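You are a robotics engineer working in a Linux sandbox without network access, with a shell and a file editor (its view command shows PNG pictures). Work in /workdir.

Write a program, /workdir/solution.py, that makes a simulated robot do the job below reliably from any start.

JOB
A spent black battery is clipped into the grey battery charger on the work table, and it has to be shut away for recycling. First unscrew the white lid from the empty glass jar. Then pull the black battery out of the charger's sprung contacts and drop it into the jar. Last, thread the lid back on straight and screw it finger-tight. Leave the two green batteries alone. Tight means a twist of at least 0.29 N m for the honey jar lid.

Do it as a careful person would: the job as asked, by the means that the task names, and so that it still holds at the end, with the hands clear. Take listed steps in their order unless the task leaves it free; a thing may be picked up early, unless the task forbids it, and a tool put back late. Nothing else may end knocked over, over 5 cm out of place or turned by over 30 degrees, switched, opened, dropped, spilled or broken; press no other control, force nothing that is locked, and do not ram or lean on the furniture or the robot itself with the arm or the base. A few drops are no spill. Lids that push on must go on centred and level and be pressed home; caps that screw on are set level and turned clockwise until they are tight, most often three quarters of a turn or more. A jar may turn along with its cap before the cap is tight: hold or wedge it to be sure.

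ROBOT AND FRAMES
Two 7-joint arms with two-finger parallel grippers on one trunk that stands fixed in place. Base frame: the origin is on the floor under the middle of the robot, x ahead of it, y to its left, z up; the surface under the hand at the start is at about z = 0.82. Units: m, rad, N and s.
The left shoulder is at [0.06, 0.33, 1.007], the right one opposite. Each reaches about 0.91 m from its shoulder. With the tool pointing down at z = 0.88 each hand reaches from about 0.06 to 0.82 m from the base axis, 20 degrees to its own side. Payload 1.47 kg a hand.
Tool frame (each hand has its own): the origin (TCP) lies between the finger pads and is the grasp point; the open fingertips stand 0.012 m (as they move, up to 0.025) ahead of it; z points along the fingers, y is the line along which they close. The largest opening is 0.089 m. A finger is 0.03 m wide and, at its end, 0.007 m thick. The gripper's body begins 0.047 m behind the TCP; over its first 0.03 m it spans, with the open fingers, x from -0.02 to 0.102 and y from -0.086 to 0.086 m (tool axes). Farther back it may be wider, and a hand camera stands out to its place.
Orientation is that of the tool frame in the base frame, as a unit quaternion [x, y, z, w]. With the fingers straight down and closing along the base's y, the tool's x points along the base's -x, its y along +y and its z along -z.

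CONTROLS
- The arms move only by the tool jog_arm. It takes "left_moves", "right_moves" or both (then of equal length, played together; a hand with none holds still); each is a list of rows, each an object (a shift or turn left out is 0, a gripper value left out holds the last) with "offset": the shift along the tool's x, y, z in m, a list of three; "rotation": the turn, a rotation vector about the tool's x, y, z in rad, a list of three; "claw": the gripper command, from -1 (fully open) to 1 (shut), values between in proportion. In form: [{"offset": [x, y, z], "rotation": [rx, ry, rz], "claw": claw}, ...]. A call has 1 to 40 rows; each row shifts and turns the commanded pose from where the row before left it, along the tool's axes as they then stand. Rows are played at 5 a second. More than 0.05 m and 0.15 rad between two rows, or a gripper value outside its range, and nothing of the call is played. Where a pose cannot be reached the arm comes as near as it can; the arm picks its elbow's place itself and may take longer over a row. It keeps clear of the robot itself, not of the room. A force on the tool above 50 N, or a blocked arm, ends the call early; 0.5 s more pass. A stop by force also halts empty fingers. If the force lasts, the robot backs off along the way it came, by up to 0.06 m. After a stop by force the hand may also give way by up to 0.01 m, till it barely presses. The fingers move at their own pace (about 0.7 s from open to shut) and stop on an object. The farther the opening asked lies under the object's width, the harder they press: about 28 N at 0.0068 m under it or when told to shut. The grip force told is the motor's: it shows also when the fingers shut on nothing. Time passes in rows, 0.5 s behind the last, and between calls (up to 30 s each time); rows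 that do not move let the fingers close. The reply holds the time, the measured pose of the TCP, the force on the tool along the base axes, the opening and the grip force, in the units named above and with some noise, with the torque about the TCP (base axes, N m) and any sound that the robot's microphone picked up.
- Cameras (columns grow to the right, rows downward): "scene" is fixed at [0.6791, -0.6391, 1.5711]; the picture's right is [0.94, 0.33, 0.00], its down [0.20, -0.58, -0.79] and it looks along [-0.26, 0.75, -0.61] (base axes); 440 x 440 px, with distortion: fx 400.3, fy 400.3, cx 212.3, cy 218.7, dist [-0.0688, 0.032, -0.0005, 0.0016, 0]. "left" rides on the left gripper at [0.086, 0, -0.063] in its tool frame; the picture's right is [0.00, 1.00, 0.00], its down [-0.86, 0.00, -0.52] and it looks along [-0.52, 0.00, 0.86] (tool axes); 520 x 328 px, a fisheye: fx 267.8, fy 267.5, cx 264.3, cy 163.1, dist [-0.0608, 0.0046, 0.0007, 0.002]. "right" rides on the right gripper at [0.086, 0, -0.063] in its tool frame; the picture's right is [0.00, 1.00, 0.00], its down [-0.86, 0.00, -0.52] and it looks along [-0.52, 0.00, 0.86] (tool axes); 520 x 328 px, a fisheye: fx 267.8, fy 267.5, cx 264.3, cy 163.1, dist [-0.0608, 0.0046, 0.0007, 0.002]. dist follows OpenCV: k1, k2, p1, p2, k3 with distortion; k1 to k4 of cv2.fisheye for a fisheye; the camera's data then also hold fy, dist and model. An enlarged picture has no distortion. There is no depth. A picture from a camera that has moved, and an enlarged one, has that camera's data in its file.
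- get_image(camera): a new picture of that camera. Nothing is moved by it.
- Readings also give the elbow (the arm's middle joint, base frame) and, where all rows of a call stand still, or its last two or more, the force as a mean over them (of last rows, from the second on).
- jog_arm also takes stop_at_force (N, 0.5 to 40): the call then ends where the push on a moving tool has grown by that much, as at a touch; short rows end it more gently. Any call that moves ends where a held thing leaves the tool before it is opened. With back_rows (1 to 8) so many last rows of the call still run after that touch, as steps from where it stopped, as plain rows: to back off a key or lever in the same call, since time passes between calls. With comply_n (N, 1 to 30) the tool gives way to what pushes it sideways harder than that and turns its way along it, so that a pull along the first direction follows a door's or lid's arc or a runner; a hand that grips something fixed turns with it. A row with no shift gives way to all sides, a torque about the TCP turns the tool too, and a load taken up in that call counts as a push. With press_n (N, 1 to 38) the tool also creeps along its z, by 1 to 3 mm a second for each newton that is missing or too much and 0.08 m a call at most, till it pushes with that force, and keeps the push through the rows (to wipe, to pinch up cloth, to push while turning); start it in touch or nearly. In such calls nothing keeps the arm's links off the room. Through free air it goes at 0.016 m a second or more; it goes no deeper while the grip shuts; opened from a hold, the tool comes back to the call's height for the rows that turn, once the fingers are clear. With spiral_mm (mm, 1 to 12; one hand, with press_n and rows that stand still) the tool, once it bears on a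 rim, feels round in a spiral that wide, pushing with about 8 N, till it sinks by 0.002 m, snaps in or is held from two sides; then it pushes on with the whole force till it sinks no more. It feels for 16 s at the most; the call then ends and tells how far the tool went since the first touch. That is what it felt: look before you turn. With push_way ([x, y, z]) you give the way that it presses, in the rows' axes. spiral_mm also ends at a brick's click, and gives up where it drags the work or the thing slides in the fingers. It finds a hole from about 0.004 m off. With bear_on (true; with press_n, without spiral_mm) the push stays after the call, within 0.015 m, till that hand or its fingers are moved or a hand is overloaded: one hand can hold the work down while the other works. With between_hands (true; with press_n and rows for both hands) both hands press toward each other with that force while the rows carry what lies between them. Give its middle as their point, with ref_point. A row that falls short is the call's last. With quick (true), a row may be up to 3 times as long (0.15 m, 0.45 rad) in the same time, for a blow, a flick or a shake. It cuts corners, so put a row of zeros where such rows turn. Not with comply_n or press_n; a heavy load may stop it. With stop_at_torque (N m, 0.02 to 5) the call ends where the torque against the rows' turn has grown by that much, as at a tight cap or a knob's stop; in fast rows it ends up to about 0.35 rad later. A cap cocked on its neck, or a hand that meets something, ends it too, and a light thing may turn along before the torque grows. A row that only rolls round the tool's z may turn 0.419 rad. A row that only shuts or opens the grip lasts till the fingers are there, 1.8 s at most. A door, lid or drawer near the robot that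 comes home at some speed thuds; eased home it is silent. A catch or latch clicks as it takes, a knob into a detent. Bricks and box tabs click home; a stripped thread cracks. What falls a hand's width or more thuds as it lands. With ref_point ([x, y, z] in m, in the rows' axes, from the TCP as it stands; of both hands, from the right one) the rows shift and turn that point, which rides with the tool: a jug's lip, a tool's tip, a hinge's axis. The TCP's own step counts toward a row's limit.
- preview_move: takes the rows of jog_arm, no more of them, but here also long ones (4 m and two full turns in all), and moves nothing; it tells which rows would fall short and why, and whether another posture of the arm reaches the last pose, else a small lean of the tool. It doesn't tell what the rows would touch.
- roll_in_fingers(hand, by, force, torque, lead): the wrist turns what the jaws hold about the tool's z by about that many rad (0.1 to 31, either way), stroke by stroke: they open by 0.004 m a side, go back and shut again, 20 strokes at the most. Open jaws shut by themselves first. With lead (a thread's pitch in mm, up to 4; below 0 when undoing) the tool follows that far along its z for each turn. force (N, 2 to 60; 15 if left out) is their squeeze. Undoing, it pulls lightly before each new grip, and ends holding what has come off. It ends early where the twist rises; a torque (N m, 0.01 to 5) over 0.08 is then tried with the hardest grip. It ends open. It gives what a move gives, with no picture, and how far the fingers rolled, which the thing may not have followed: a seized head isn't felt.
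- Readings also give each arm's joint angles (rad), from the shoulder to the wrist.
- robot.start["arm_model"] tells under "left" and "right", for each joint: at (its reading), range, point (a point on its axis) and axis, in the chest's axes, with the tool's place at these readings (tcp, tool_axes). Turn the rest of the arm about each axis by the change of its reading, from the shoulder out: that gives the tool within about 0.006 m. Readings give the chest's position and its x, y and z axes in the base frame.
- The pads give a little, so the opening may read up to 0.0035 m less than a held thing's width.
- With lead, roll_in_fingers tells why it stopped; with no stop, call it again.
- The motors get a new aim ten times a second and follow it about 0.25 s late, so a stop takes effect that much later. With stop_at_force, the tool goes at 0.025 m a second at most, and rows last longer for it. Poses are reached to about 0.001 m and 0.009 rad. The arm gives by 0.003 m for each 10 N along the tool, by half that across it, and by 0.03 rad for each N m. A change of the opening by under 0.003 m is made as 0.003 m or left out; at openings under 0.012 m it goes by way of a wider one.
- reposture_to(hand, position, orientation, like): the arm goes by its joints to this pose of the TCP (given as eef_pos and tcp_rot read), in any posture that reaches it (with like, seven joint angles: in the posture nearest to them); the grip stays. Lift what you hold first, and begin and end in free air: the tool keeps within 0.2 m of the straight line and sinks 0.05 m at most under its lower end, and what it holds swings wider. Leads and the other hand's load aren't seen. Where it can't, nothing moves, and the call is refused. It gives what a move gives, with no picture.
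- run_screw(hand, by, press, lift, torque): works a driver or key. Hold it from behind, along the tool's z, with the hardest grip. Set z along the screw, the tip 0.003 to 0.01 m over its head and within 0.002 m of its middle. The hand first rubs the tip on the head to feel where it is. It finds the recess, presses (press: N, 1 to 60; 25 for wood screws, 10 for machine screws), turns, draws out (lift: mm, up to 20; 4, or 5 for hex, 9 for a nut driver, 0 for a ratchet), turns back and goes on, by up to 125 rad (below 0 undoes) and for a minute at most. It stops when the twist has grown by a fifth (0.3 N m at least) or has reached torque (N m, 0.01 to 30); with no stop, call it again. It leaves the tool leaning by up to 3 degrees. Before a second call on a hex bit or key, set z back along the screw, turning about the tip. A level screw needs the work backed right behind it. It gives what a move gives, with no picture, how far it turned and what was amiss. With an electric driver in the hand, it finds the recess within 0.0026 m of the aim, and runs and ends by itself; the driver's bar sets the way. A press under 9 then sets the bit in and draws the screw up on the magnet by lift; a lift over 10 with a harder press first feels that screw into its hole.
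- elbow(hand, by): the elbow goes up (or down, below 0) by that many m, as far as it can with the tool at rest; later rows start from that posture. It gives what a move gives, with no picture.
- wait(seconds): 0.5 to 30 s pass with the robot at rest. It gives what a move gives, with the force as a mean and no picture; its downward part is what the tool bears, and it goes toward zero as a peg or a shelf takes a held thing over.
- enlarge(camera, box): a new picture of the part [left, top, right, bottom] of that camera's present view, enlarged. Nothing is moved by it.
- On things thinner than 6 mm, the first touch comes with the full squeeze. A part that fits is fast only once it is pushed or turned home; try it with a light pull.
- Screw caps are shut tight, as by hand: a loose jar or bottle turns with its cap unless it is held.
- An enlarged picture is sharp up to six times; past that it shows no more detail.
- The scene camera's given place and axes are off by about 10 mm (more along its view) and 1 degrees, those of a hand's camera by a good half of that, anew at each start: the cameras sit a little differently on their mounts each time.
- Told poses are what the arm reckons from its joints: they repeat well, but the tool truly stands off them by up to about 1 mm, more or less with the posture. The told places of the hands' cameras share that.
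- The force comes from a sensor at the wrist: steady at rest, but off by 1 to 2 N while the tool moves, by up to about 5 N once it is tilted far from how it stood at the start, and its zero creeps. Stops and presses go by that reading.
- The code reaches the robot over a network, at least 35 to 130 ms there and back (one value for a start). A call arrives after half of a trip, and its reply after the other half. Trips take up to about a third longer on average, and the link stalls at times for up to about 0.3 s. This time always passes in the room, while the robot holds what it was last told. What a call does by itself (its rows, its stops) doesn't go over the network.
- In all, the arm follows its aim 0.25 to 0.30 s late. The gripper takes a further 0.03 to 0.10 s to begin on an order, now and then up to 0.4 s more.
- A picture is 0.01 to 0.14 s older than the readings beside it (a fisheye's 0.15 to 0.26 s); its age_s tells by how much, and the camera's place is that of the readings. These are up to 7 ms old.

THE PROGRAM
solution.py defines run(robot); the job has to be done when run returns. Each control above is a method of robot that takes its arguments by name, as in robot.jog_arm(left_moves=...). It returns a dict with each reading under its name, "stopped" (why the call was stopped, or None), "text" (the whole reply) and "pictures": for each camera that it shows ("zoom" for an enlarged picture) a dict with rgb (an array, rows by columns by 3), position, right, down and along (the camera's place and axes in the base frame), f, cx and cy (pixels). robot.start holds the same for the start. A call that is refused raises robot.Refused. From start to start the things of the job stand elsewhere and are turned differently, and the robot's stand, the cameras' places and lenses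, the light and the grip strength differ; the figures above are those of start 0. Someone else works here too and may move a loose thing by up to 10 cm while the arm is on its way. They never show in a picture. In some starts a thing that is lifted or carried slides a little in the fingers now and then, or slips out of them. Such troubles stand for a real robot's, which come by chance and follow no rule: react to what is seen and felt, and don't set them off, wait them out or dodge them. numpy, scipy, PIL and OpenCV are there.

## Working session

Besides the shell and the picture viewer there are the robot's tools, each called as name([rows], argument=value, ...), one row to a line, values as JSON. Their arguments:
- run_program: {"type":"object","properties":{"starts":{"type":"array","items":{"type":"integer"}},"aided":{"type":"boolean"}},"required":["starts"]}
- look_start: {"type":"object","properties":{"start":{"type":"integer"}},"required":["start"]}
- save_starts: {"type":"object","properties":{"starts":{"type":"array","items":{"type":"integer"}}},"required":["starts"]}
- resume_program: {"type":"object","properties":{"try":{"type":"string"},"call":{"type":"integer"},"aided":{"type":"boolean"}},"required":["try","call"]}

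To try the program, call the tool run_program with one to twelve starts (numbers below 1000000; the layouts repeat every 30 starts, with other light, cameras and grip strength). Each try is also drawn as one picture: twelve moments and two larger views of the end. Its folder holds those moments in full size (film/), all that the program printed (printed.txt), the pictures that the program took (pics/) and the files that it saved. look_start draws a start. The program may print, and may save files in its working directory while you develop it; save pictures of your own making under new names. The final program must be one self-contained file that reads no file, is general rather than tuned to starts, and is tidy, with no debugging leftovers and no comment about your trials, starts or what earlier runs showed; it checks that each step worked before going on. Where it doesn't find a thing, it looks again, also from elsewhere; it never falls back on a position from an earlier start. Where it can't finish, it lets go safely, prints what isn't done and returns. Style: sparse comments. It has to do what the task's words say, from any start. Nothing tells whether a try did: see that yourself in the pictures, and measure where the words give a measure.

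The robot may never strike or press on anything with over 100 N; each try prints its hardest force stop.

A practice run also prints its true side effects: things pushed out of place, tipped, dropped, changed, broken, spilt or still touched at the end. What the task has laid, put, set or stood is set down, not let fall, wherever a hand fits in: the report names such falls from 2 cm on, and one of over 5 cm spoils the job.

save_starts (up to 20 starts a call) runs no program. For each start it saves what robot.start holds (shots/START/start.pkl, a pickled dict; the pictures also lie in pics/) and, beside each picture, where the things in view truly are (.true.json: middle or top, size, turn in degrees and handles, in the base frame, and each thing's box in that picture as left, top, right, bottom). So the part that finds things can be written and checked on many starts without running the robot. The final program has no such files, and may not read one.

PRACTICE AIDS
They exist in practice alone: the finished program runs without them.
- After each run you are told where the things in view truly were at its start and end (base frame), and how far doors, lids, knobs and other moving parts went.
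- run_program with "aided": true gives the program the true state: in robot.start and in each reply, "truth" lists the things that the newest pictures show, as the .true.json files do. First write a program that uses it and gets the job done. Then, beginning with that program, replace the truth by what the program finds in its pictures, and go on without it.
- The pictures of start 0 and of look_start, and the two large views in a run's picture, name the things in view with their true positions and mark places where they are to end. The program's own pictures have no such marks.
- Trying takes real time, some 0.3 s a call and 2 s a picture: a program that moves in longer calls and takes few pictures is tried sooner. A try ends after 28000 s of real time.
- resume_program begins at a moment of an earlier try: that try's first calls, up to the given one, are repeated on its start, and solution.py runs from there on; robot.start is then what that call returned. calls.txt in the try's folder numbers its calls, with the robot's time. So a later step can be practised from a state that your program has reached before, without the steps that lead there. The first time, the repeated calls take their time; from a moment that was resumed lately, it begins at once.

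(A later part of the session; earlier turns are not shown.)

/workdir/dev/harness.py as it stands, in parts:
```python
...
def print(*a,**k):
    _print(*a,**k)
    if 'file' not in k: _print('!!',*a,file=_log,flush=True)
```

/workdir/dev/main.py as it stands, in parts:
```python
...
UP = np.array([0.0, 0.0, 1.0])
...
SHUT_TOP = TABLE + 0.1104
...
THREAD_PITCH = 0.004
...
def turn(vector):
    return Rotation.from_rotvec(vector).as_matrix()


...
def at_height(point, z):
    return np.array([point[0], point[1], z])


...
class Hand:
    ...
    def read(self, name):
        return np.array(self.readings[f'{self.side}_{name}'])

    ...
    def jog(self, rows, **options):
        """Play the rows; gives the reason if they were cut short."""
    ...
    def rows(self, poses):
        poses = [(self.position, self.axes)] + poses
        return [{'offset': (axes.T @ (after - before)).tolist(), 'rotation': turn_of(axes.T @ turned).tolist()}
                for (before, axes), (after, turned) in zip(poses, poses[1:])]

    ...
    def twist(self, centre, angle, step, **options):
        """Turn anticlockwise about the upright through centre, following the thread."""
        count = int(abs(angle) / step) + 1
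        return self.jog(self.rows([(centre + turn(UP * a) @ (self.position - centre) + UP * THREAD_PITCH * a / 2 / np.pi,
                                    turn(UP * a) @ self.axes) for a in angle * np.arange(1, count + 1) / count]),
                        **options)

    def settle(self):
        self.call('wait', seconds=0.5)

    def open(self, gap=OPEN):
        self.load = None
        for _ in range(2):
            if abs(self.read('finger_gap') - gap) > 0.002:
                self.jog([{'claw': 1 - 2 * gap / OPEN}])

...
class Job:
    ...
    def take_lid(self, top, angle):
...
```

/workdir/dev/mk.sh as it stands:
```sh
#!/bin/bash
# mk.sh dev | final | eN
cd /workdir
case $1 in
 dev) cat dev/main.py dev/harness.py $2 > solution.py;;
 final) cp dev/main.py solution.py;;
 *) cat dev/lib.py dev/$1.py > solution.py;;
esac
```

run_program(starts=[200,201,202,203,204,205,206,207,208,209])

```text
start 200: the program ran to its end; ended at 447 s after 409 calls; force stops 0; side effects: none; picture: runs/030_start200/film.png
truly, at the start (base frame, m): honey jar middle [0.291, 0.066, 0.874], turned 33.0 degrees; alkaline battery middle [0.715, 0.13, 0.853], turned 90.0 degrees; honey jar lid middle [0.291, 0.066, 0.924], turned 33.0 degrees; coloured pencil middle [0.583, -0.12, 0.824], turned 179.0 degrees; rechargeable battery middle [0.479, 0.1, 0.827], turned -91.0 degrees; coloured pencil middle [0.583, -0.16, 0.824], turned 179.0 degrees; battery tester test button middle [0.625, -0.01, 0.847], slid to -0.0 (shut 0.0, open 0.003); coloured pencil middle [0.583, -0.2, 0.824], turned 178.0 degrees; rechargeable battery middle [0.524, 0.1, 0.827], turned -98.0 degrees; battery tester middle [0.62, -0.01, 0.838], turned -90.0 degrees; mobile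 phone middle [0.58, -0.3, 0.824], turned -100.0 degrees; expired library card middle [0.5, 0.21, 0.82], turned -100.0 degrees
truly, at the end (base frame, m): honey jar middle [0.292, 0.065, 0.874], turned 35.0 degrees; alkaline battery middle [0.294, 0.065, 0.831], turned 89.0 degrees; coin middle [0.522, -0.42, 0.821], turned -173.0 degrees; coin middle [0.515, -0.479, 0.821], turned 120.0 degrees; permit form middle [0.55, 0.36, 0.82], its own corners [[0.44, 0.426, 0.82], [0.45, 0.279, 0.82], [0.66, 0.294, 0.82], [0.65, 0.441, 0.82]], 100% lying open; coin middle [0.528, -0.53, 0.821], turned 53.0 degrees; mobile phone middle [0.58, -0.3, 0.824], turned -100.0 degrees; expired library card middle [0.5, 0.21, 0.82], turned -100.0 degrees; coin middle [0.593, -0.419, 0.821], turned 28.0 degrees; honey jar lid middle [0.292, 0.065, 0.924], turned 63.0 degrees; card shredder power switch middle [0.74, 0.376, 1.012], slid to 0.0 (shut 0.0, open 0.012); coin middle [0.61, -0.461, 0.821], turned -39.0 degrees; coin middle [0.597, -0.53, 0.821], turned -106.0 degrees; coloured pencil middle [0.583, -0.2, 0.824], turned 178.0 degrees; tea mug middle [0.541, -0.634, 0.866], turned 120.0 degrees; rechargeable battery middle [0.479, 0.1, 0.827], turned -91.0 degrees
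truly, parts that move: battery tester test button slides from 0 (shut) to 3 (open) mm: -0 at the start, -0 to -0 on the way, -0 at the end; card shredder power switch slides from 0 (shut) to 12 (open) mm: 0 at the start, 0 to 0 on the way, 0 at the end; test bay sprung contact slides from 0 (shut) to 5 (open) mm: -0 at the start, -0 to -0 on the way, -0 at the end; front charging bay sprung contact slides from 0 (shut) to 5 (open) mm: -0 at the start, -0 to -0 on the way, -0 at the end; back charging bay sprung contact slides from 0 (shut) to 5 (open) mm: -0 at the start, -0 to -0 on the way, -0 at the end; sharpener shavings drawer slides from 0 (shut) to 45 (open) mm: -0 at the start, -0 to -0 on the way, -0 at the end; shredder bin slides from 0 (shut) to 100 (open) mm: 0 at the start, 0 to 0 on the way, 0 at the end
The battery is shut in the jar.

start 201: the program ran to its end; ended at 454 s after 409 calls; force stops 0; side effects: none; picture: runs/030_start201/film.png
truly, at the start (base frame, m): honey jar middle [0.336, 0.067, 0.874], turned 10.0 degrees; alkaline battery middle [0.815, 0.13, 0.853], turned 90.0 degrees; honey jar lid middle [0.336, 0.067, 0.924], turned 10.0 degrees; rechargeable battery middle [0.579, 0.1, 0.827], turned -91.0 degrees
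truly, at the end (base frame, m): honey jar middle [0.335, 0.067, 0.874], turned 9.0 degrees; alkaline battery middle [0.333, 0.073, 0.831], turned 57.0 degrees; honey jar lid middle [0.335, 0.067, 0.924], turned 20.0 degrees; coin middle [0.622, -0.42, 0.821], turned -173.0 degrees; coin middle [0.615, -0.479, 0.821], turned 120.0 degrees; permit form middle [0.65, 0.36, 0.82], its own corners [[0.54, 0.427, 0.82], [0.55, 0.279, 0.82], [0.76, 0.294, 0.82], [0.749, 0.441, 0.82]], 100% lying open; expired library card middle [0.6, 0.21, 0.82], turned -100.0 degrees; coin middle [0.628, -0.53, 0.821], turned 53.0 degrees; mobile phone middle [0.68, -0.3, 0.824], turned -100.0 degrees; coin middle [0.693, -0.419, 0.821], turned 28.0 degrees
truly, parts that move: test bay sprung contact slides from 0 (shut) to 5 (open) mm: -0 at the start, -0 to -0 on the way, -0 at the end; battery tester test button slides from 0 (shut) to 3 (open) mm: -0 at the start, -0 to -0 on the way, -0 at the end; front charging bay sprung contact slides from 0 (shut) to 5 (open) mm: -0 at the start, -0 to -0 on the way, -0 at the end; back charging bay sprung contact slides from 0 (shut) to 5 (open) mm: -0 at the start, -0 to -0 on the way, -0 at the end; card shredder power switch slides from 0 (shut) to 12 (open) mm: 0 at the start, 0 to 0 on the way, 0 at the end; shredder bin slides from 0 (shut) to 100 (open) mm: 0 at the start, 0 to 0 on the way, 0 at the end; sharpener shavings drawer slides from 0 (shut) to 45 (open) mm: -0 at the start, -0 to -0 on the way, -0 at the end
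The battery is shut in the jar.

start 202: the program ran to its end; ended at 355 s after 337 calls; force stops 0; side effects: none; picture: runs/030_start202/film.png
truly, at the start (base frame, m): honey jar middle [0.456, -0.192, 0.874], turned 159.0 degrees; alkaline battery middle [0.765, 0.08, 0.853], turned 90.0 degrees; honey jar lid middle [0.456, -0.192, 0.924], turned 159.0 degrees
truly, at the end (base frame, m): honey jar middle [0.458, -0.192, 0.874], turned 159.0 degrees; alkaline battery middle [0.458, -0.186, 0.831], turned 56.0 degrees; honey jar lid middle [0.458, -0.192, 0.924], turned -149.0 degrees; coin middle [0.572, -0.47, 0.821], turned -173.0 degrees; coin middle [0.565, -0.529, 0.821], turned 120.0 degrees; permit form middle [0.6, 0.31, 0.82], its own corners [[0.49, 0.377, 0.82], [0.5, 0.229, 0.82], [0.71, 0.244, 0.82], [0.699, 0.391, 0.82]], 100% lying open; mobile phone middle [0.63, -0.35, 0.824], turned -100.0 degrees; coin middle [0.643, -0.469, 0.821], turned 28.0 degrees; coin middle [0.578, -0.58, 0.821], turned 53.0 degrees; expired library card middle [0.55, 0.16, 0.82], turned -100.0 degrees; coloured pencil middle [0.633, -0.25, 0.824], turned 178.0 degrees; coloured pencil middle [0.633, -0.21, 0.824], turned 179.0 degrees; coin middle [0.66, -0.511, 0.821], turned -39.0 degrees; coloured pencil middle [0.633, -0.17, 0.824], turned 179.0 degrees; coin middle [0.647, -0.58, 0.821], turned -106.0 degrees
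truly, parts that move: card shredder power switch slides from 0 (shut) to 12 (open) mm: 0 at the start, 0 to 0 on the way, 0 at the end; test bay sprung contact slides from 0 (shut) to 5 (open) mm: -0 at the start, -0 to -0 on the way, -0 at the end; battery tester test button slides from 0 (shut) to 3 (open) mm: -0 at the start, -0 to -0 on the way, -0 at the end; front charging bay sprung contact slides from 0 (shut) to 5 (open) mm: -0 at the start, -0 to -0 on the way, -0 at the end; back charging bay sprung contact slides from 0 (shut) to 5 (open) mm: -0 at the start, -0 to -0 on the way, -0 at the end; shredder bin slides from 0 (shut) to 100 (open) mm: 0 at the start, 0 to 0 on the way, 0 at the end; sharpener shavings drawer slides from 0 (shut) to 45 (open) mm: -0 at the start, -0 to -0 on the way, -0 at the end
The battery is shut in the jar.

start 203: the program ran to its end; ended at 465 s after 432 calls; force stops 0; side effects: none; picture: runs/030_start203/film.png
truly, at the start (base frame, m): honey jar middle [0.401, 0.106, 0.874], turned 175.0 degrees; alkaline battery middle [0.715, 0.08, 0.853], turned 90.0 degrees; honey jar lid middle [0.401, 0.106, 0.924], turned 175.0 degrees; rechargeable battery middle [0.479, 0.05, 0.827], turned -91.0 degrees; rechargeable battery middle [0.524, 0.05, 0.827], turned -98.0 degrees; battery tester test button middle [0.625, -0.06, 0.847], slid to -0.0 (shut 0.0, open 0.003); coloured pencil middle [0.583, -0.17, 0.824], turned 179.0 degrees; battery tester middle [0.62, -0.06, 0.838], turned -90.0 degrees; coloured pencil middle [0.583, -0.21, 0.824], turned 179.0 degrees
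truly, at the end (base frame, m): honey jar middle [0.399, 0.106, 0.874], turned 174.0 degrees; alkaline battery middle [0.397, 0.111, 0.831], turned 110.0 degrees; honey jar lid middle [0.399, 0.106, 0.924], turned -177.0 degrees; coin middle [0.522, -0.47, 0.821], turned -173.0 degrees; permit form middle [0.55, 0.31, 0.82], its own corners [[0.44, 0.376, 0.82], [0.45, 0.229, 0.82], [0.66, 0.244, 0.82], [0.65, 0.391, 0.82]], 100% lying open; mobile phone middle [0.58, -0.35, 0.824], turned -100.0 degrees; coin middle [0.515, -0.529, 0.821], turned 120.0 degrees; coin middle [0.593, -0.469, 0.821], turned 28.0 degrees; coloured pencil middle [0.583, -0.25, 0.824], turned 178.0 degrees; card shredder power switch middle [0.74, 0.326, 1.012], slid to 0.0 (shut 0.0, open 0.012); coin middle [0.528, -0.58, 0.821], turned 53.0 degrees; expired library card middle [0.5, 0.16, 0.82], turned -100.0 degrees; coloured pencil middle [0.583, -0.21, 0.824], turned 179.0 degrees; coin middle [0.61, -0.511, 0.821], turned -39.0 degrees; coloured pencil middle [0.583, -0.17, 0.824], turned 179.0 degrees; coin middle [0.597, -0.58, 0.821], turned -106.0 degrees
truly, parts that move: battery tester test button slides from 0 (shut) to 3 (open) mm: -0 at the start, -0 to -0 on the way, -0 at the end; card shredder power switch slides from 0 (shut) to 12 (open) mm: 0 at the start, 0 to 0 on the way, 0 at the end; front charging bay sprung contact slides from 0 (shut) to 5 (open) mm: -0 at the start, -0 to -0 on the way, -0 at the end; test bay sprung contact slides from 0 (shut) to 5 (open) mm: -0 at the start, -0 to -0 on the way, -0 at the end; back charging bay sprung contact slides from 0 (shut) to 5 (open) mm: -0 at the start, -0 to -0 on the way, -0 at the end; shredder bin slides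 from 0 (shut) to 100 (open) mm: 0 at the start, 0 to 0 on the way, 0 at the end; sharpener shavings drawer slides from 0 (shut) to 45 (open) mm: -0 at the start, -0 to -0 on the way, -0 at the end
The battery is shut in the jar.

start 204: the program ran to its end; ended at 442 s after 429 calls; force stops 0; side effects: none; picture: runs/030_start204/film.png
truly, at the start (base frame, m): honey jar middle [0.442, 0.135, 0.874], turned 13.0 degrees; alkaline battery middle [0.815, 0.03, 0.853], turned 90.0 degrees; honey jar lid middle [0.442, 0.135, 0.924], turned 13.0 degrees
truly, at the end (base frame, m): honey jar middle [0.443, 0.134, 0.874], turned 13.0 degrees; alkaline battery middle [0.45, 0.134, 0.831], turned -63.0 degrees; honey jar lid middle [0.443, 0.134, 0.924], turned 22.0 degrees; coin middle [0.622, -0.52, 0.821], turned -173.0 degrees; mobile phone middle [0.68, -0.4, 0.824], turned -100.0 degrees; permit form middle [0.65, 0.26, 0.82], its own corners [[0.54, 0.326, 0.82], [0.55, 0.179, 0.82], [0.76, 0.194, 0.82], [0.75, 0.341, 0.82]], 100% lying open; coin middle [0.615, -0.579, 0.821], turned 120.0 degrees; coloured pencil middle [0.683, -0.3, 0.824], turned 178.0 degrees; coloured pencil middle [0.683, -0.26, 0.824], turned 179.0 degrees
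truly, parts that move: test bay sprung contact slides from 0 (shut) to 5 (open) mm: -0 at the start, -0 to -0 on the way, -0 at the end; battery tester test button slides from 0 (shut) to 3 (open) mm: -0 at the start, -0 to -0 on the way, -0 at the end; front charging bay sprung contact slides from 0 (shut) to 5 (open) mm: -0 at the start, -0 to -0 on the way, -0 at the end; card shredder power switch slides from 0 (shut) to 12 (open) mm: 0 at the start, 0 to 0 on the way, 0 at the end; shredder bin slides from 0 (shut) to 100 (open) mm: 0 at the start, 0 to 0 on the way, 0 at the end; back charging bay sprung contact slides from 0 (shut) to 5 (open) mm: -0 at the start, -0 to -0 on the way, -0 at the end
The battery is shut in the jar.

start 205: the program ran to its end; ended at 355 s after 338 calls; force stops 0; side effects: none; picture: runs/030_start205/film.png
truly, at the start (base frame, m): honey jar middle [0.331, -0.089, 0.874], turned 132.0 degrees; alkaline battery middle [0.715, 0.13, 0.853], turned 90.0 degrees; honey jar lid middle [0.331, -0.089, 0.924], turned 132.0 degrees; rechargeable battery middle [0.479, 0.1, 0.827], turned -91.0 degrees; rechargeable battery middle [0.524, 0.1, 0.827], turned -98.0 degrees; expired library card middle [0.5, 0.21, 0.82], turned -100.0 degrees; test bay sprung contact middle [0.585, 0.014, 0.851], slid to -0.0 (shut 0.0, open 0.005); coloured pencil middle [0.583, -0.16, 0.824], turned 179.0 degrees; coloured pencil middle [0.583, -0.12, 0.824], turned 179.0 degrees; coloured pencil middle [0.583, -0.2, 0.824], turned 178.0 degrees; battery tester test button middle [0.625, -0.01, 0.847], slid to -0.0 (shut 0.0, open 0.003); mobile phone middle [0.58, -0.3, 0.824], turned -100.0 degrees; expired pool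 card middle [0.61, 0.21, 0.82], turned -82.0 degrees; battery tester middle [0.62, -0.01, 0.838], turned -90.0 degrees
truly, at the end (base frame, m): honey jar middle [0.331, -0.089, 0.874], turned 132.0 degrees; alkaline battery middle [0.332, -0.09, 0.831], turned 31.0 degrees; coin middle [0.522, -0.42, 0.821], turned -173.0 degrees; coin middle [0.515, -0.479, 0.821], turned 120.0 degrees; permit form middle [0.55, 0.36, 0.82], its own corners [[0.44, 0.427, 0.82], [0.45, 0.279, 0.82], [0.66, 0.294, 0.82], [0.649, 0.441, 0.82]], 100% lying open; honey jar lid middle [0.331, -0.089, 0.924], turned 171.0 degrees; coin middle [0.528, -0.53, 0.821], turned 53.0 degrees; mobile phone middle [0.58, -0.3, 0.824], turned -100.0 degrees; expired library card middle [0.5, 0.21, 0.82], turned -100.0 degrees; coin middle [0.593, -0.419, 0.821], turned 28.0 degrees; coin middle [0.61, -0.461, 0.821], turned -39.0 degrees; coin middle [0.597, -0.53, 0.821], turned -106.0 degrees; coloured pencil middle [0.583, -0.2, 0.824], turned 178.0 degrees; tea mug middle [0.541, -0.634, 0.866], turned 120.0 degrees; rechargeable battery middle [0.479, 0.1, 0.827], turned -91.0 degrees; expired pool card middle [0.61, 0.21, 0.82], turned -82.0 degrees
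truly, parts that move: test bay sprung contact slides from 0 (shut) to 5 (open) mm: -0 at the start, -0 to -0 on the way, -0 at the end; battery tester test button slides from 0 (shut) to 3 (open) mm: -0 at the start, -0 to -0 on the way, -0 at the end; card shredder power switch slides from 0 (shut) to 12 (open) mm: 0 at the start, 0 to 0 on the way, 0 at the end; front charging bay sprung contact slides from 0 (shut) to 5 (open) mm: -0 at the start, -0 to -0 on the way, -0 at the end; back charging bay sprung contact slides from 0 (shut) to 5 (open) mm: -0 at the start, -0 to -0 on the way, -0 at the end; sharpener shavings drawer slides from 0 (shut) to 45 (open) mm: -0 at the start, -0 to -0 on the way, -0 at the end; shredder bin slides from 0 (shut) to 100 (open) mm: 0 at the start, 0 to 0 on the way, 0 at the end
The battery is shut in the jar.

start 206: the program ran to its end; ended at 358 s after 320 calls; force stops 0; side effects: none; picture: runs/030_start206/film.png
truly, at the start (base frame, m): honey jar middle [0.247, -0.181, 0.874], turned 131.0 degrees; alkaline battery middle [0.715, 0.13, 0.853], turned 90.0 degrees; honey jar lid middle [0.247, -0.181, 0.924], turned 131.0 degrees; rechargeable battery middle [0.479, 0.1, 0.827], turned -91.0 degrees; rechargeable battery middle [0.524, 0.1, 0.827], turned -98.0 degrees; test bay sprung contact middle [0.585, 0.014, 0.851], slid to -0.0 (shut 0.0, open 0.005); expired library card middle [0.5, 0.21, 0.82], turned -100.0 degrees; battery tester test button middle [0.625, -0.01, 0.847], slid to -0.0 (shut 0.0, open 0.003); battery tester middle [0.62, -0.01, 0.838], turned -90.0 degrees; coloured pencil middle [0.583, -0.12, 0.824], turned 179.0 degrees
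truly, at the end (base frame, m): honey jar middle [0.245, -0.18, 0.874], turned 129.0 degrees; alkaline battery middle [0.248, -0.176, 0.831], turned 72.0 degrees; honey jar lid middle [0.245, -0.18, 0.924], turned -179.0 degrees; coin middle [0.522, -0.42, 0.821], turned -173.0 degrees; coin middle [0.515, -0.479, 0.821], turned 120.0 degrees; permit form middle [0.55, 0.36, 0.82], its own corners [[0.44, 0.426, 0.82], [0.45, 0.279, 0.82], [0.66, 0.294, 0.82], [0.65, 0.441, 0.82]], 100% lying open; coin middle [0.528, -0.53, 0.821], turned 53.0 degrees; mobile phone middle [0.58, -0.3, 0.824], turned -100.0 degrees; coin middle [0.593, -0.419, 0.821], turned 28.0 degrees; expired library card middle [0.5, 0.21, 0.82], turned -100.0 degrees; coin middle [0.61, -0.461, 0.821], turned -39.0 degrees; card shredder power switch middle [0.74, 0.376, 1.012], slid to 0.0 (shut 0.0, open 0.012); coin middle [0.597, -0.53, 0.821], turned -106.0 degrees; coloured pencil middle [0.583, -0.2, 0.824], turned 178.0 degrees; tea mug middle [0.541, -0.634, 0.866], turned 120.0 degrees; rechargeable battery middle [0.479, 0.1, 0.827], turned -91.0 degrees
truly, parts that move: test bay sprung contact slides from 0 (shut) to 5 (open) mm: -0 at the start, -0 to -0 on the way, -0 at the end; battery tester test button slides from 0 (shut) to 3 (open) mm: -0 at the start, -0 to -0 on the way, -0 at the end; card shredder power switch slides from 0 (shut) to 12 (open) mm: 0 at the start, 0 to 0 on the way, 0 at the end; front charging bay sprung contact slides from 0 (shut) to 5 (open) mm: -0 at the start, -0 to -0 on the way, -0 at the end; back charging bay sprung contact slides from 0 (shut) to 5 (open) mm: -0 at the start, -0 to -0 on the way, -0 at the end; sharpener shavings drawer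 slides from 0 (shut) to 45 (open) mm: -0 at the start, -0 to -0 on the way, -0 at the end; shredder bin slides from 0 (shut) to 100 (open) mm: 0 at the start, 0 to 0 on the way, 0 at the end
The battery is shut in the jar.

start 207: the program ran to its end; ended at 480 s after 450 calls; force stops 0; side effects: none; picture: runs/030_start207/film.png
truly, at the start (base frame, m): honey jar middle [0.439, 0.117, 0.874], turned 135.0 degrees; alkaline battery middle [0.765, 0.08, 0.853], turned 90.0 degrees; honey jar lid middle [0.439, 0.117, 0.924], turned 135.0 degrees
truly, at the end (base frame, m): honey jar middle [0.439, 0.117, 0.874], turned 135.0 degrees; alkaline battery middle [0.428, 0.11, 0.848], turned 23.0 degrees; honey jar lid middle [0.439, 0.117, 0.924], turned 131.0 degrees; coin middle [0.572, -0.47, 0.821], turned -173.0 degrees; coin middle [0.565, -0.529, 0.821], turned 120.0 degrees; permit form middle [0.6, 0.31, 0.82], its own corners [[0.49, 0.376, 0.82], [0.5, 0.229, 0.82], [0.71, 0.244, 0.82], [0.7, 0.391, 0.82]], 100% lying open; mobile phone middle [0.63, -0.35, 0.824], turned -100.0 degrees; coin middle [0.643, -0.469, 0.821], turned 28.0 degrees; coin middle [0.578, -0.58, 0.821], turned 53.0 degrees; coloured pencil middle [0.633, -0.25, 0.824], turned 178.0 degrees; expired library card middle [0.55, 0.16, 0.82], turned -100.0 degrees; coloured pencil middle [0.633, -0.21, 0.824], turned 179.0 degrees; coin middle [0.66, -0.511, 0.821], turned -39.0 degrees; card shredder power switch middle [0.79, 0.326, 1.012], slid to 0.0 (shut 0.0, open 0.012); coloured pencil middle [0.633, -0.17, 0.824], turned 179.0 degrees; coin middle [0.647, -0.58, 0.821], turned -106.0 degrees
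truly, parts that move: card shredder power switch slides from 0 (shut) to 12 (open) mm: 0 at the start, 0 to 0 on the way, 0 at the end; test bay sprung contact slides from 0 (shut) to 5 (open) mm: -0 at the start, -0 to -0 on the way, -0 at the end; battery tester test button slides from 0 (shut) to 3 (open) mm: -0 at the start, -0 to -0 on the way, -0 at the end; front charging bay sprung contact slides from 0 (shut) to 5 (open) mm: -0 at the start, -0 to -0 on the way, -0 at the end; back charging bay sprung contact slides from 0 (shut) to 5 (open) mm: -0 at the start, -0 to -0 on the way, -0 at the end; shredder bin slides from 0 (shut) to 100 (open) mm: 0 at the start, 0 to 0 on the way, 0 at the end; sharpener shavings drawer slides from 0 (shut) to 45 (open) mm: -0 at the start, -0 to -0 on the way, -0 at the end
The battery is shut in the jar.

start 208: the program ran to its end; ended at 346 s after 326 calls; force stops 0; side effects: none; picture: runs/030_start208/film.png
truly, at the start (base frame, m): honey jar middle [0.359, -0.291, 0.874], turned -159.0 degrees; alkaline battery middle [0.715, 0.08, 0.853], turned 90.0 degrees; honey jar lid middle [0.359, -0.291, 0.924], turned -159.0 degrees; coin middle [0.522, -0.47, 0.821], turned -173.0 degrees; coin middle [0.515, -0.529, 0.821], turned 120.0 degrees; rechargeable battery middle [0.479, 0.05, 0.827], turned -91.0 degrees; rechargeable battery middle [0.524, 0.05, 0.827], turned -98.0 degrees; coin middle [0.528, -0.58, 0.821], turned 53.0 degrees; test bay sprung contact middle [0.585, -0.036, 0.851], slid to -0.0 (shut 0.0, open 0.005); coin middle [0.593, -0.469, 0.821], turned 28.0 degrees; mobile phone middle [0.58, -0.35, 0.824], turned -100.0 degrees; expired library card middle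 [0.5, 0.16, 0.82], turned -100.0 degrees; coin middle [0.61, -0.511, 0.821], turned -39.0 degrees; tea mug middle [0.541, -0.684, 0.866], turned 120.0 degrees; coin middle [0.597, -0.58, 0.821], turned -106.0 degrees; battery tester test button middle [0.625, -0.06, 0.847], slid to -0.0 (shut 0.0, open 0.003)
truly, at the end (base frame, m): honey jar middle [0.357, -0.291, 0.874], turned -160.0 degrees; alkaline battery middle [0.358, -0.286, 0.831], turned 82.0 degrees; honey jar lid middle [0.357, -0.291, 0.924], turned -108.0 degrees; coin middle [0.522, -0.47, 0.821], turned -173.0 degrees; permit form middle [0.55, 0.31, 0.82], its own corners [[0.44, 0.376, 0.82], [0.45, 0.229, 0.82], [0.66, 0.244, 0.82], [0.65, 0.391, 0.82]], 100% lying open; mobile phone middle [0.58, -0.35, 0.824], turned -100.0 degrees; coin middle [0.515, -0.529, 0.821], turned 120.0 degrees; coin middle [0.593, -0.469, 0.821], turned 28.0 degrees; coloured pencil middle [0.583, -0.25, 0.824], turned 178.0 degrees; card shredder power switch middle [0.74, 0.326, 1.012], slid to 0.0 (shut 0.0, open 0.012); coin middle [0.528, -0.58, 0.821], turned 53.0 degrees; expired library card middle [0.5, 0.16, 0.82], turned -100.0 degrees; coloured pencil middle [0.583, -0.21, 0.824], turned 179.0 degrees; coin middle [0.61, -0.511, 0.821], turned -39.0 degrees; coloured pencil middle [0.583, -0.17, 0.824], turned 179.0 degrees; coin middle [0.597, -0.58, 0.821], turned -106.0 degrees
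truly, parts that move: test bay sprung contact slides from 0 (shut) to 5 (open) mm: -0 at the start, -0 to -0 on the way, -0 at the end; battery tester test button slides from 0 (shut) to 3 (open) mm: -0 at the start, -0 to -0 on the way, -0 at the end; card shredder power switch slides from 0 (shut) to 12 (open) mm: 0 at the start, 0 to 0 on the way, 0 at the end; front charging bay sprung contact slides from 0 (shut) to 5 (open) mm: -0 at the start, -0 to -0 on the way, -0 at the end; back charging bay sprung contact slides from 0 (shut) to 5 (open) mm: -0 at the start, -0 to -0 on the way, -0 at the end; shredder bin slides from 0 (shut) to 100 (open) mm: 0 at the start, 0 to 0 on the way, 0 at the end; sharpener shavings drawer slides from 0 (shut) to 45 (open) mm: -0 at the start, -0 to -0 on the way, -0 at the end
The battery is shut in the jar.

start 209: the program ran to its end; ended at 361 s after 335 calls; force stops 0; side effects: none; picture: runs/030_start209/film.png
truly, at the start (base frame, m): honey jar middle [0.339, -0.095, 0.874], turned 30.0 degrees; alkaline battery middle [0.815, 0.08, 0.853], turned 90.0 degrees; honey jar lid middle [0.339, -0.095, 0.924], turned 30.0 degrees; rechargeable battery middle [0.579, 0.05, 0.827], turned -91.0 degrees; expired library card middle [0.6, 0.16, 0.82], turned -100.0 degrees; rechargeable battery middle [0.624, 0.05, 0.827], turned -98.0 degrees; test bay sprung contact middle [0.685, -0.036, 0.851], slid to -0.0 (shut 0.0, open 0.005)
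truly, at the end (base frame, m): honey jar middle [0.339, -0.096, 0.874], turned 34.0 degrees; alkaline battery middle [0.34, -0.111, 0.848], turned 93.0 degrees; honey jar lid middle [0.339, -0.096, 0.924], turned 77.0 degrees; coin middle [0.622, -0.47, 0.821], turned -173.0 degrees; coin middle [0.615, -0.529, 0.821], turned 120.0 degrees; permit form middle [0.65, 0.31, 0.82], its own corners [[0.54, 0.377, 0.82], [0.55, 0.229, 0.82], [0.76, 0.244, 0.82], [0.749, 0.391, 0.82]], 100% lying open; mobile phone middle [0.68, -0.35, 0.824], turned -100.0 degrees; coin middle [0.628, -0.58, 0.821], turned 53.0 degrees; expired library card middle [0.6, 0.16, 0.82], turned -100.0 degrees; coin middle [0.693, -0.469, 0.821], turned 28.0 degrees; coloured pencil middle [0.683, -0.25, 0.824], turned 178.0 degrees
truly, parts that move: test bay sprung contact slides from 0 (shut) to 5 (open) mm: -0 at the start, -0 to -0 on the way, -0 at the end; battery tester test button slides from 0 (shut) to 3 (open) mm: -0 at the start, -0 to -0 on the way, -0 at the end; front charging bay sprung contact slides from 0 (shut) to 5 (open) mm: -0 at the start, -0 to -0 on the way, -0 at the end; back charging bay sprung contact slides from 0 (shut) to 5 (open) mm: -0 at the start, -0 to -0 on the way, -0 at the end; card shredder power switch slides from 0 (shut) to 12 (open) mm: 0 at the start, 0 to 0 on the way, 0 at the end; shredder bin slides from 0 (shut) to 100 (open) mm: 0 at the start, 0 to 0 on the way, 0 at the end; sharpener shavings drawer slides from 0 (shut) to 45 (open) mm: -0 at the start, -0 to -0 on the way, -0 at the end
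The battery is shut in the jar.
```

View /workdir/runs/030_start207/film.png

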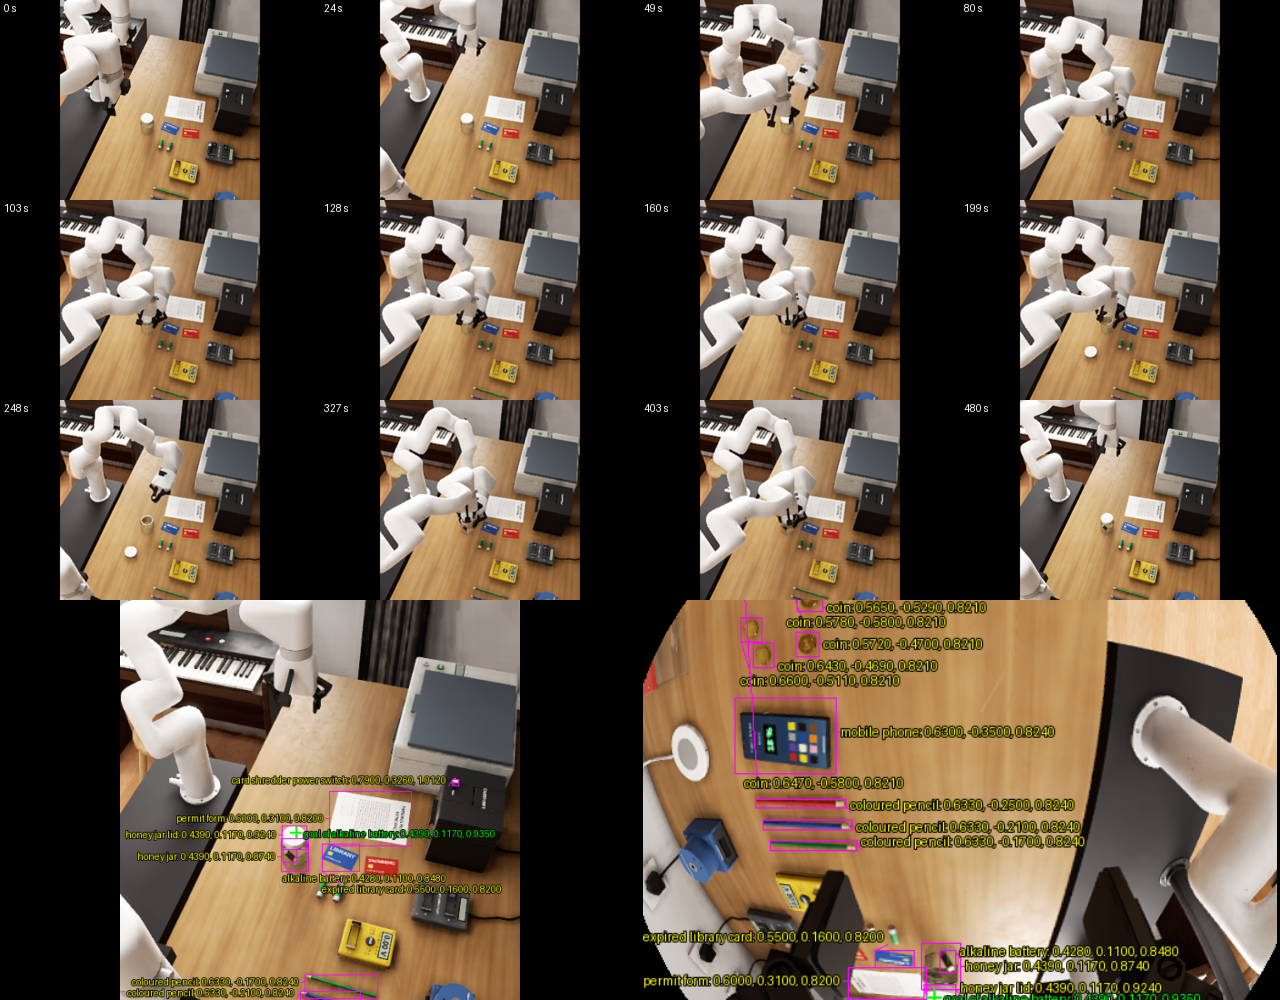

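```bash
cd /workdir && cat dev/x_break.py; tail -22 runs/030_start202/calls.txt | tr '\n' ';'; echo; tail -22 runs/030_start207/calls.txt | tr '\n' ';'; ls runs/030_start202; awk 'length>120' solution.py
```

```text
def run(robot):
    job=Job(robot); r=job.right
    jar=np.array([0.3499,-0.0631,0.93])
    r.open(); r.settle()
    _,idle=job.take_lid(np.array([jar[0],jar[1],0.9315]),-0.4)
    out=[]
    for i in range(40):
        r.twist(jar,0.015,0.05); out.append(round(r.read('wrist_torque')[2]-idle,2))
    print(out)
316 327.7 s jog_arm;317 328.7 s jog_arm;318 331.4 s jog_arm;319 332.4 s wait;320 334.0 s jog_arm;321 335.1 s wait;322 336.3 s jog_arm;323 337.3 s wait;324 338.4 s jog_arm;325 339.6 s jog_arm;326 340.8 s jog_arm;327 342.0 s jog_arm;328 343.1 s wait;329 343.1 s get_image;330 343.2 s enlarge;331 344.4 s jog_arm;332 346.5 s jog_arm;333 347.5 s jog_arm;334 348.7 s jog_arm;335 349.9 s jog_arm;336 350.9 s jog_arm;337 354.5 s jog_arm;
429 452.9 s jog_arm;430 454.0 s jog_arm;431 455.4 s jog_arm;432 456.5 s wait;433 458.1 s jog_arm;434 459.2 s wait;435 460.4 s jog_arm;436 461.5 s wait;437 462.5 s jog_arm;438 463.5 s jog_arm;439 464.8 s jog_arm;440 466.0 s jog_arm;441 467.1 s wait;442 467.1 s get_image;443 467.2 s enlarge;444 468.5 s jog_arm;445 472.1 s jog_arm;446 473.1 s jog_arm;447 474.4 s jog_arm;448 475.6 s jog_arm;449 476.4 s jog_arm;450 479.5 s jog_arm;calls.txt
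film
film.png
pics
printed.txt
solution.py
        return self.jog(self.rows([(centre + turn(UP * a) @ (self.position - centre) + UP * THREAD_PITCH * a / 2 / np.pi,
```

```bash
cd /workdir && cat > dev/x_break2.py <<'E'

def run(robot):
    job=Job(robot); r=job.right
    jar=at_height(r.position,0.93)
    t=[t for t in robot.start.get('truth',[]) if t['name']=='honey jar lid']
    if t: jar=at_height(t[0]['centre'],0.93)
    _,idle=job.take_lid(at_height(jar,SHUT_TOP),0.0)
    out=[]
    for i in range(16):
        r.twist(jar,0.015,0.05); r.settle(); out.append(round(float(r.read('wrist_torque')[2]-idle),2))
    print(out)
E
bash dev/mk.sh dev dev/x_break2.py
```

```text
(no output)
```

resume_program(try="030_start202", call=330, aided=true)

```text
start 202: the program ran to its end; ended at 381 s after 38 calls; force stops 0; side effects: preserve is still touched; preserve/cap is still touched; picture: runs/031_start202/film.png
truly, at the start (base frame, m): honey jar middle [0.456, -0.192, 0.874], turned 159.0 degrees; alkaline battery middle [0.765, 0.08, 0.853], turned 90.0 degrees; honey jar lid middle [0.456, -0.192, 0.924], turned 159.0 degrees
truly, at the end (base frame, m): honey jar middle [0.458, -0.192, 0.874], turned 160.0 degrees; alkaline battery middle [0.457, -0.186, 0.831], turned 57.0 degrees; honey jar lid middle [0.458, -0.192, 0.924], turned -136.0 degrees; coloured pencil middle [0.633, -0.17, 0.824], turned 179.0 degrees; coloured pencil middle [0.633, -0.21, 0.824], turned 179.0 degrees; coloured pencil middle [0.633, -0.25, 0.824], turned 178.0 degrees; test bay sprung contact middle [0.635, -0.036, 0.851], slid to -0.0 (shut 0.0, open 0.005); mobile phone middle [0.63, -0.35, 0.824], turned -100.0 degrees; battery tester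 middle [0.67, -0.06, 0.838], turned -90.0 degrees; rechargeable battery middle [0.529, 0.05, 0.827], turned -91.0 degrees; battery tester test button middle [0.675, -0.06, 0.847], slid to -0.0 (shut 0.0, open 0.003); rechargeable battery middle [0.574, 0.05, 0.827], turned -98.0 degrees; coin middle [0.572, -0.47, 0.821], turned -173.0 degrees; coin middle [0.643, -0.469, 0.821], turned 28.0 degrees; expired library card middle [0.55, 0.16, 0.82], turned -100.0 degrees; coin middle [0.565, -0.529, 0.821], turned 120.0 degrees
truly, parts that move: card shredder power switch slides from 0 (shut) to 12 (open) mm: 0 at the start, 0 to 0 on the way, 0 at the end; test bay sprung contact slides from 0 (shut) to 5 (open) mm: -0 at the start, -0 to -0 on the way, -0 at the end; battery tester test button slides from 0 (shut) to 3 (open) mm: -0 at the start, -0 to -0 on the way, -0 at the end; shredder bin slides from 0 (shut) to 100 (open) mm: 0 at the start, 0 to 0 on the way, 0 at the end; sharpener shavings drawer slides from 0 (shut) to 45 (open) mm: -0 at the start, -0 to -0 on the way, -0 at the end
[-0.12, -0.48, -0.51, -0.47, -0.46, -0.44, -0.42, -0.39, -0.37, -0.35, -0.32, -0.31, -0.29, -0.26, -0.26, -0.22]
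```

resume_program(try="030_start207", call=443, aided=true)

```text
start 207: the program ran to its end; ended at 505 s after 37 calls; force stops 0; side effects: preserve is still touched; preserve/cap is still touched; picture: runs/032_start207/film.png
truly, at the start (base frame, m): honey jar middle [0.439, 0.117, 0.874], turned 135.0 degrees; alkaline battery middle [0.765, 0.08, 0.853], turned 90.0 degrees; honey jar lid middle [0.439, 0.117, 0.924], turned 135.0 degrees
truly, at the end (base frame, m): honey jar middle [0.439, 0.117, 0.874], turned 135.0 degrees; alkaline battery middle [0.428, 0.11, 0.848], turned 24.0 degrees; honey jar lid middle [0.439, 0.117, 0.924], turned 145.0 degrees; rechargeable battery middle [0.529, 0.05, 0.827], turned -91.0 degrees; expired library card middle [0.55, 0.16, 0.82], turned -100.0 degrees; rechargeable battery middle [0.574, 0.05, 0.827], turned -98.0 degrees; expired pool card middle [0.66, 0.16, 0.82], turned -82.0 degrees; permit form middle [0.6, 0.31, 0.82], its own corners [[0.49, 0.376, 0.82], [0.5, 0.229, 0.82], [0.71, 0.244, 0.82], [0.7, 0.391, 0.82]], 100% lying open; test bay sprung contact middle [0.635, -0.036, 0.851], slid to -0.0 (shut 0.0, open 0.005); battery tester middle [0.67, -0.06, 0.838], turned -90.0 degrees; battery tester test button middle [0.675, -0.06, 0.847], slid to -0.0 (shut 0.0, open 0.003); front charging bay sprung contact middle [0.787, 0.104, 0.853], slid to -0.0 (shut 0.0, open 0.005); coloured pencil middle [0.633, -0.17, 0.824], turned 179.0 degrees; battery charger middle [0.822, 0.08, 0.839], turned -90.0 degrees; coloured pencil middle [0.633, -0.21, 0.824], turned 179.0 degrees; back charging bay sprung contact middle [0.842, 0.104, 0.853], slid to -0.0 (shut 0.0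, open 0.005)
truly, parts that move: card shredder power switch slides from 0 (shut) to 12 (open) mm: 0 at the start, 0 to 0 on the way, 0 at the end; test bay sprung contact slides from 0 (shut) to 5 (open) mm: -0 at the start, -0 to -0 on the way, -0 at the end; battery tester test button slides from 0 (shut) to 3 (open) mm: -0 at the start, -0 to -0 on the way, -0 at the end; front charging bay sprung contact slides from 0 (shut) to 5 (open) mm: -0 at the start, -0 to -0 on the way, -0 at the end; back charging bay sprung contact slides from 0 (shut) to 5 (open) mm: -0 at the start, -0 to -0 on the way, -0 at the end; shredder bin slides from 0 (shut) to 100 (open) mm: 0 at the start, 0 to 0 on the way, 0 at the end; sharpener shavings drawer slides from 0 (shut) to 45 (open) mm: -0 at the start, -0 to -0 on the way, -0 at the end
[-0.14, -0.41, -0.47, -0.45, -0.44, -0.4, -0.4, -0.37, -0.38, -0.35, -0.26, -0.23, -0.29, -0.18, -0.12, -0.1]
```

```bash
cd /workdir && python - <<'E'
p='dev/main.py'; s=open(p).read()
a='''        return self.jog(self.rows([(centre + turn(UP * a) @ (self.position - centre) + UP * THREAD_PITCH * a / 2 / np.pi,
                                    turn(UP * a) @ self.axes) for a in angle * np.arange(1, count + 1) / count]),
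                        **options)
'''
b='''        swings = np.outer(angle * np.arange(1, count + 1) / count, UP)
        poses = [(centre + turn(swing) @ (self.position - centre) + swing * THREAD_PITCH / 2 / np.pi,
                  turn(swing) @ self.axes) for swing in swings]
        return self.jog(self.rows(poses), **options)
'''
assert s.count(a)==1
open(p,'w').write(s.replace(a,b))
E
bash dev/mk.sh final; awk 'length>120' solution.py | wc -l; grep -n '#' solution.py | cut -c1-150; python - <<'E'
import ast,re
s=open('/workdir/solution.py').read(); t=ast.parse(s)
names={n.name for n in ast.walk(t) if isinstance(n,(ast.FunctionDef,ast.ClassDef))}|{x.id for n in t.body if isinstance(n,ast.Assign) for x in n.targets}
print('unused:',[n for n in names if len(re.findall(r'\b'+n+r'\b',s))<2])
E
md5sum solution.py
```

```text
0
24:LID_GRIP = 0.0085  # TCP above the top of the lid
45:# Geometry
111:# Pictures
308:        def darker(flanks):  # lettering may cover one flank
463:# Hands
471:        self.height = None  # of the TCP over what the cell lay on
492:        self.load = None  # width of what the hand keeps hold of
675:# The job
683:        self.heading = None  # of the left hand at the jar
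690:        self.brought = False  # whether the battery was last carried toward the jar
854:                # On the charger the hand leans, so that the far finger passes over the wall of the bay.
unused: ['run']
37de84e34b1adf91b640204732c503a0  solution.py
```

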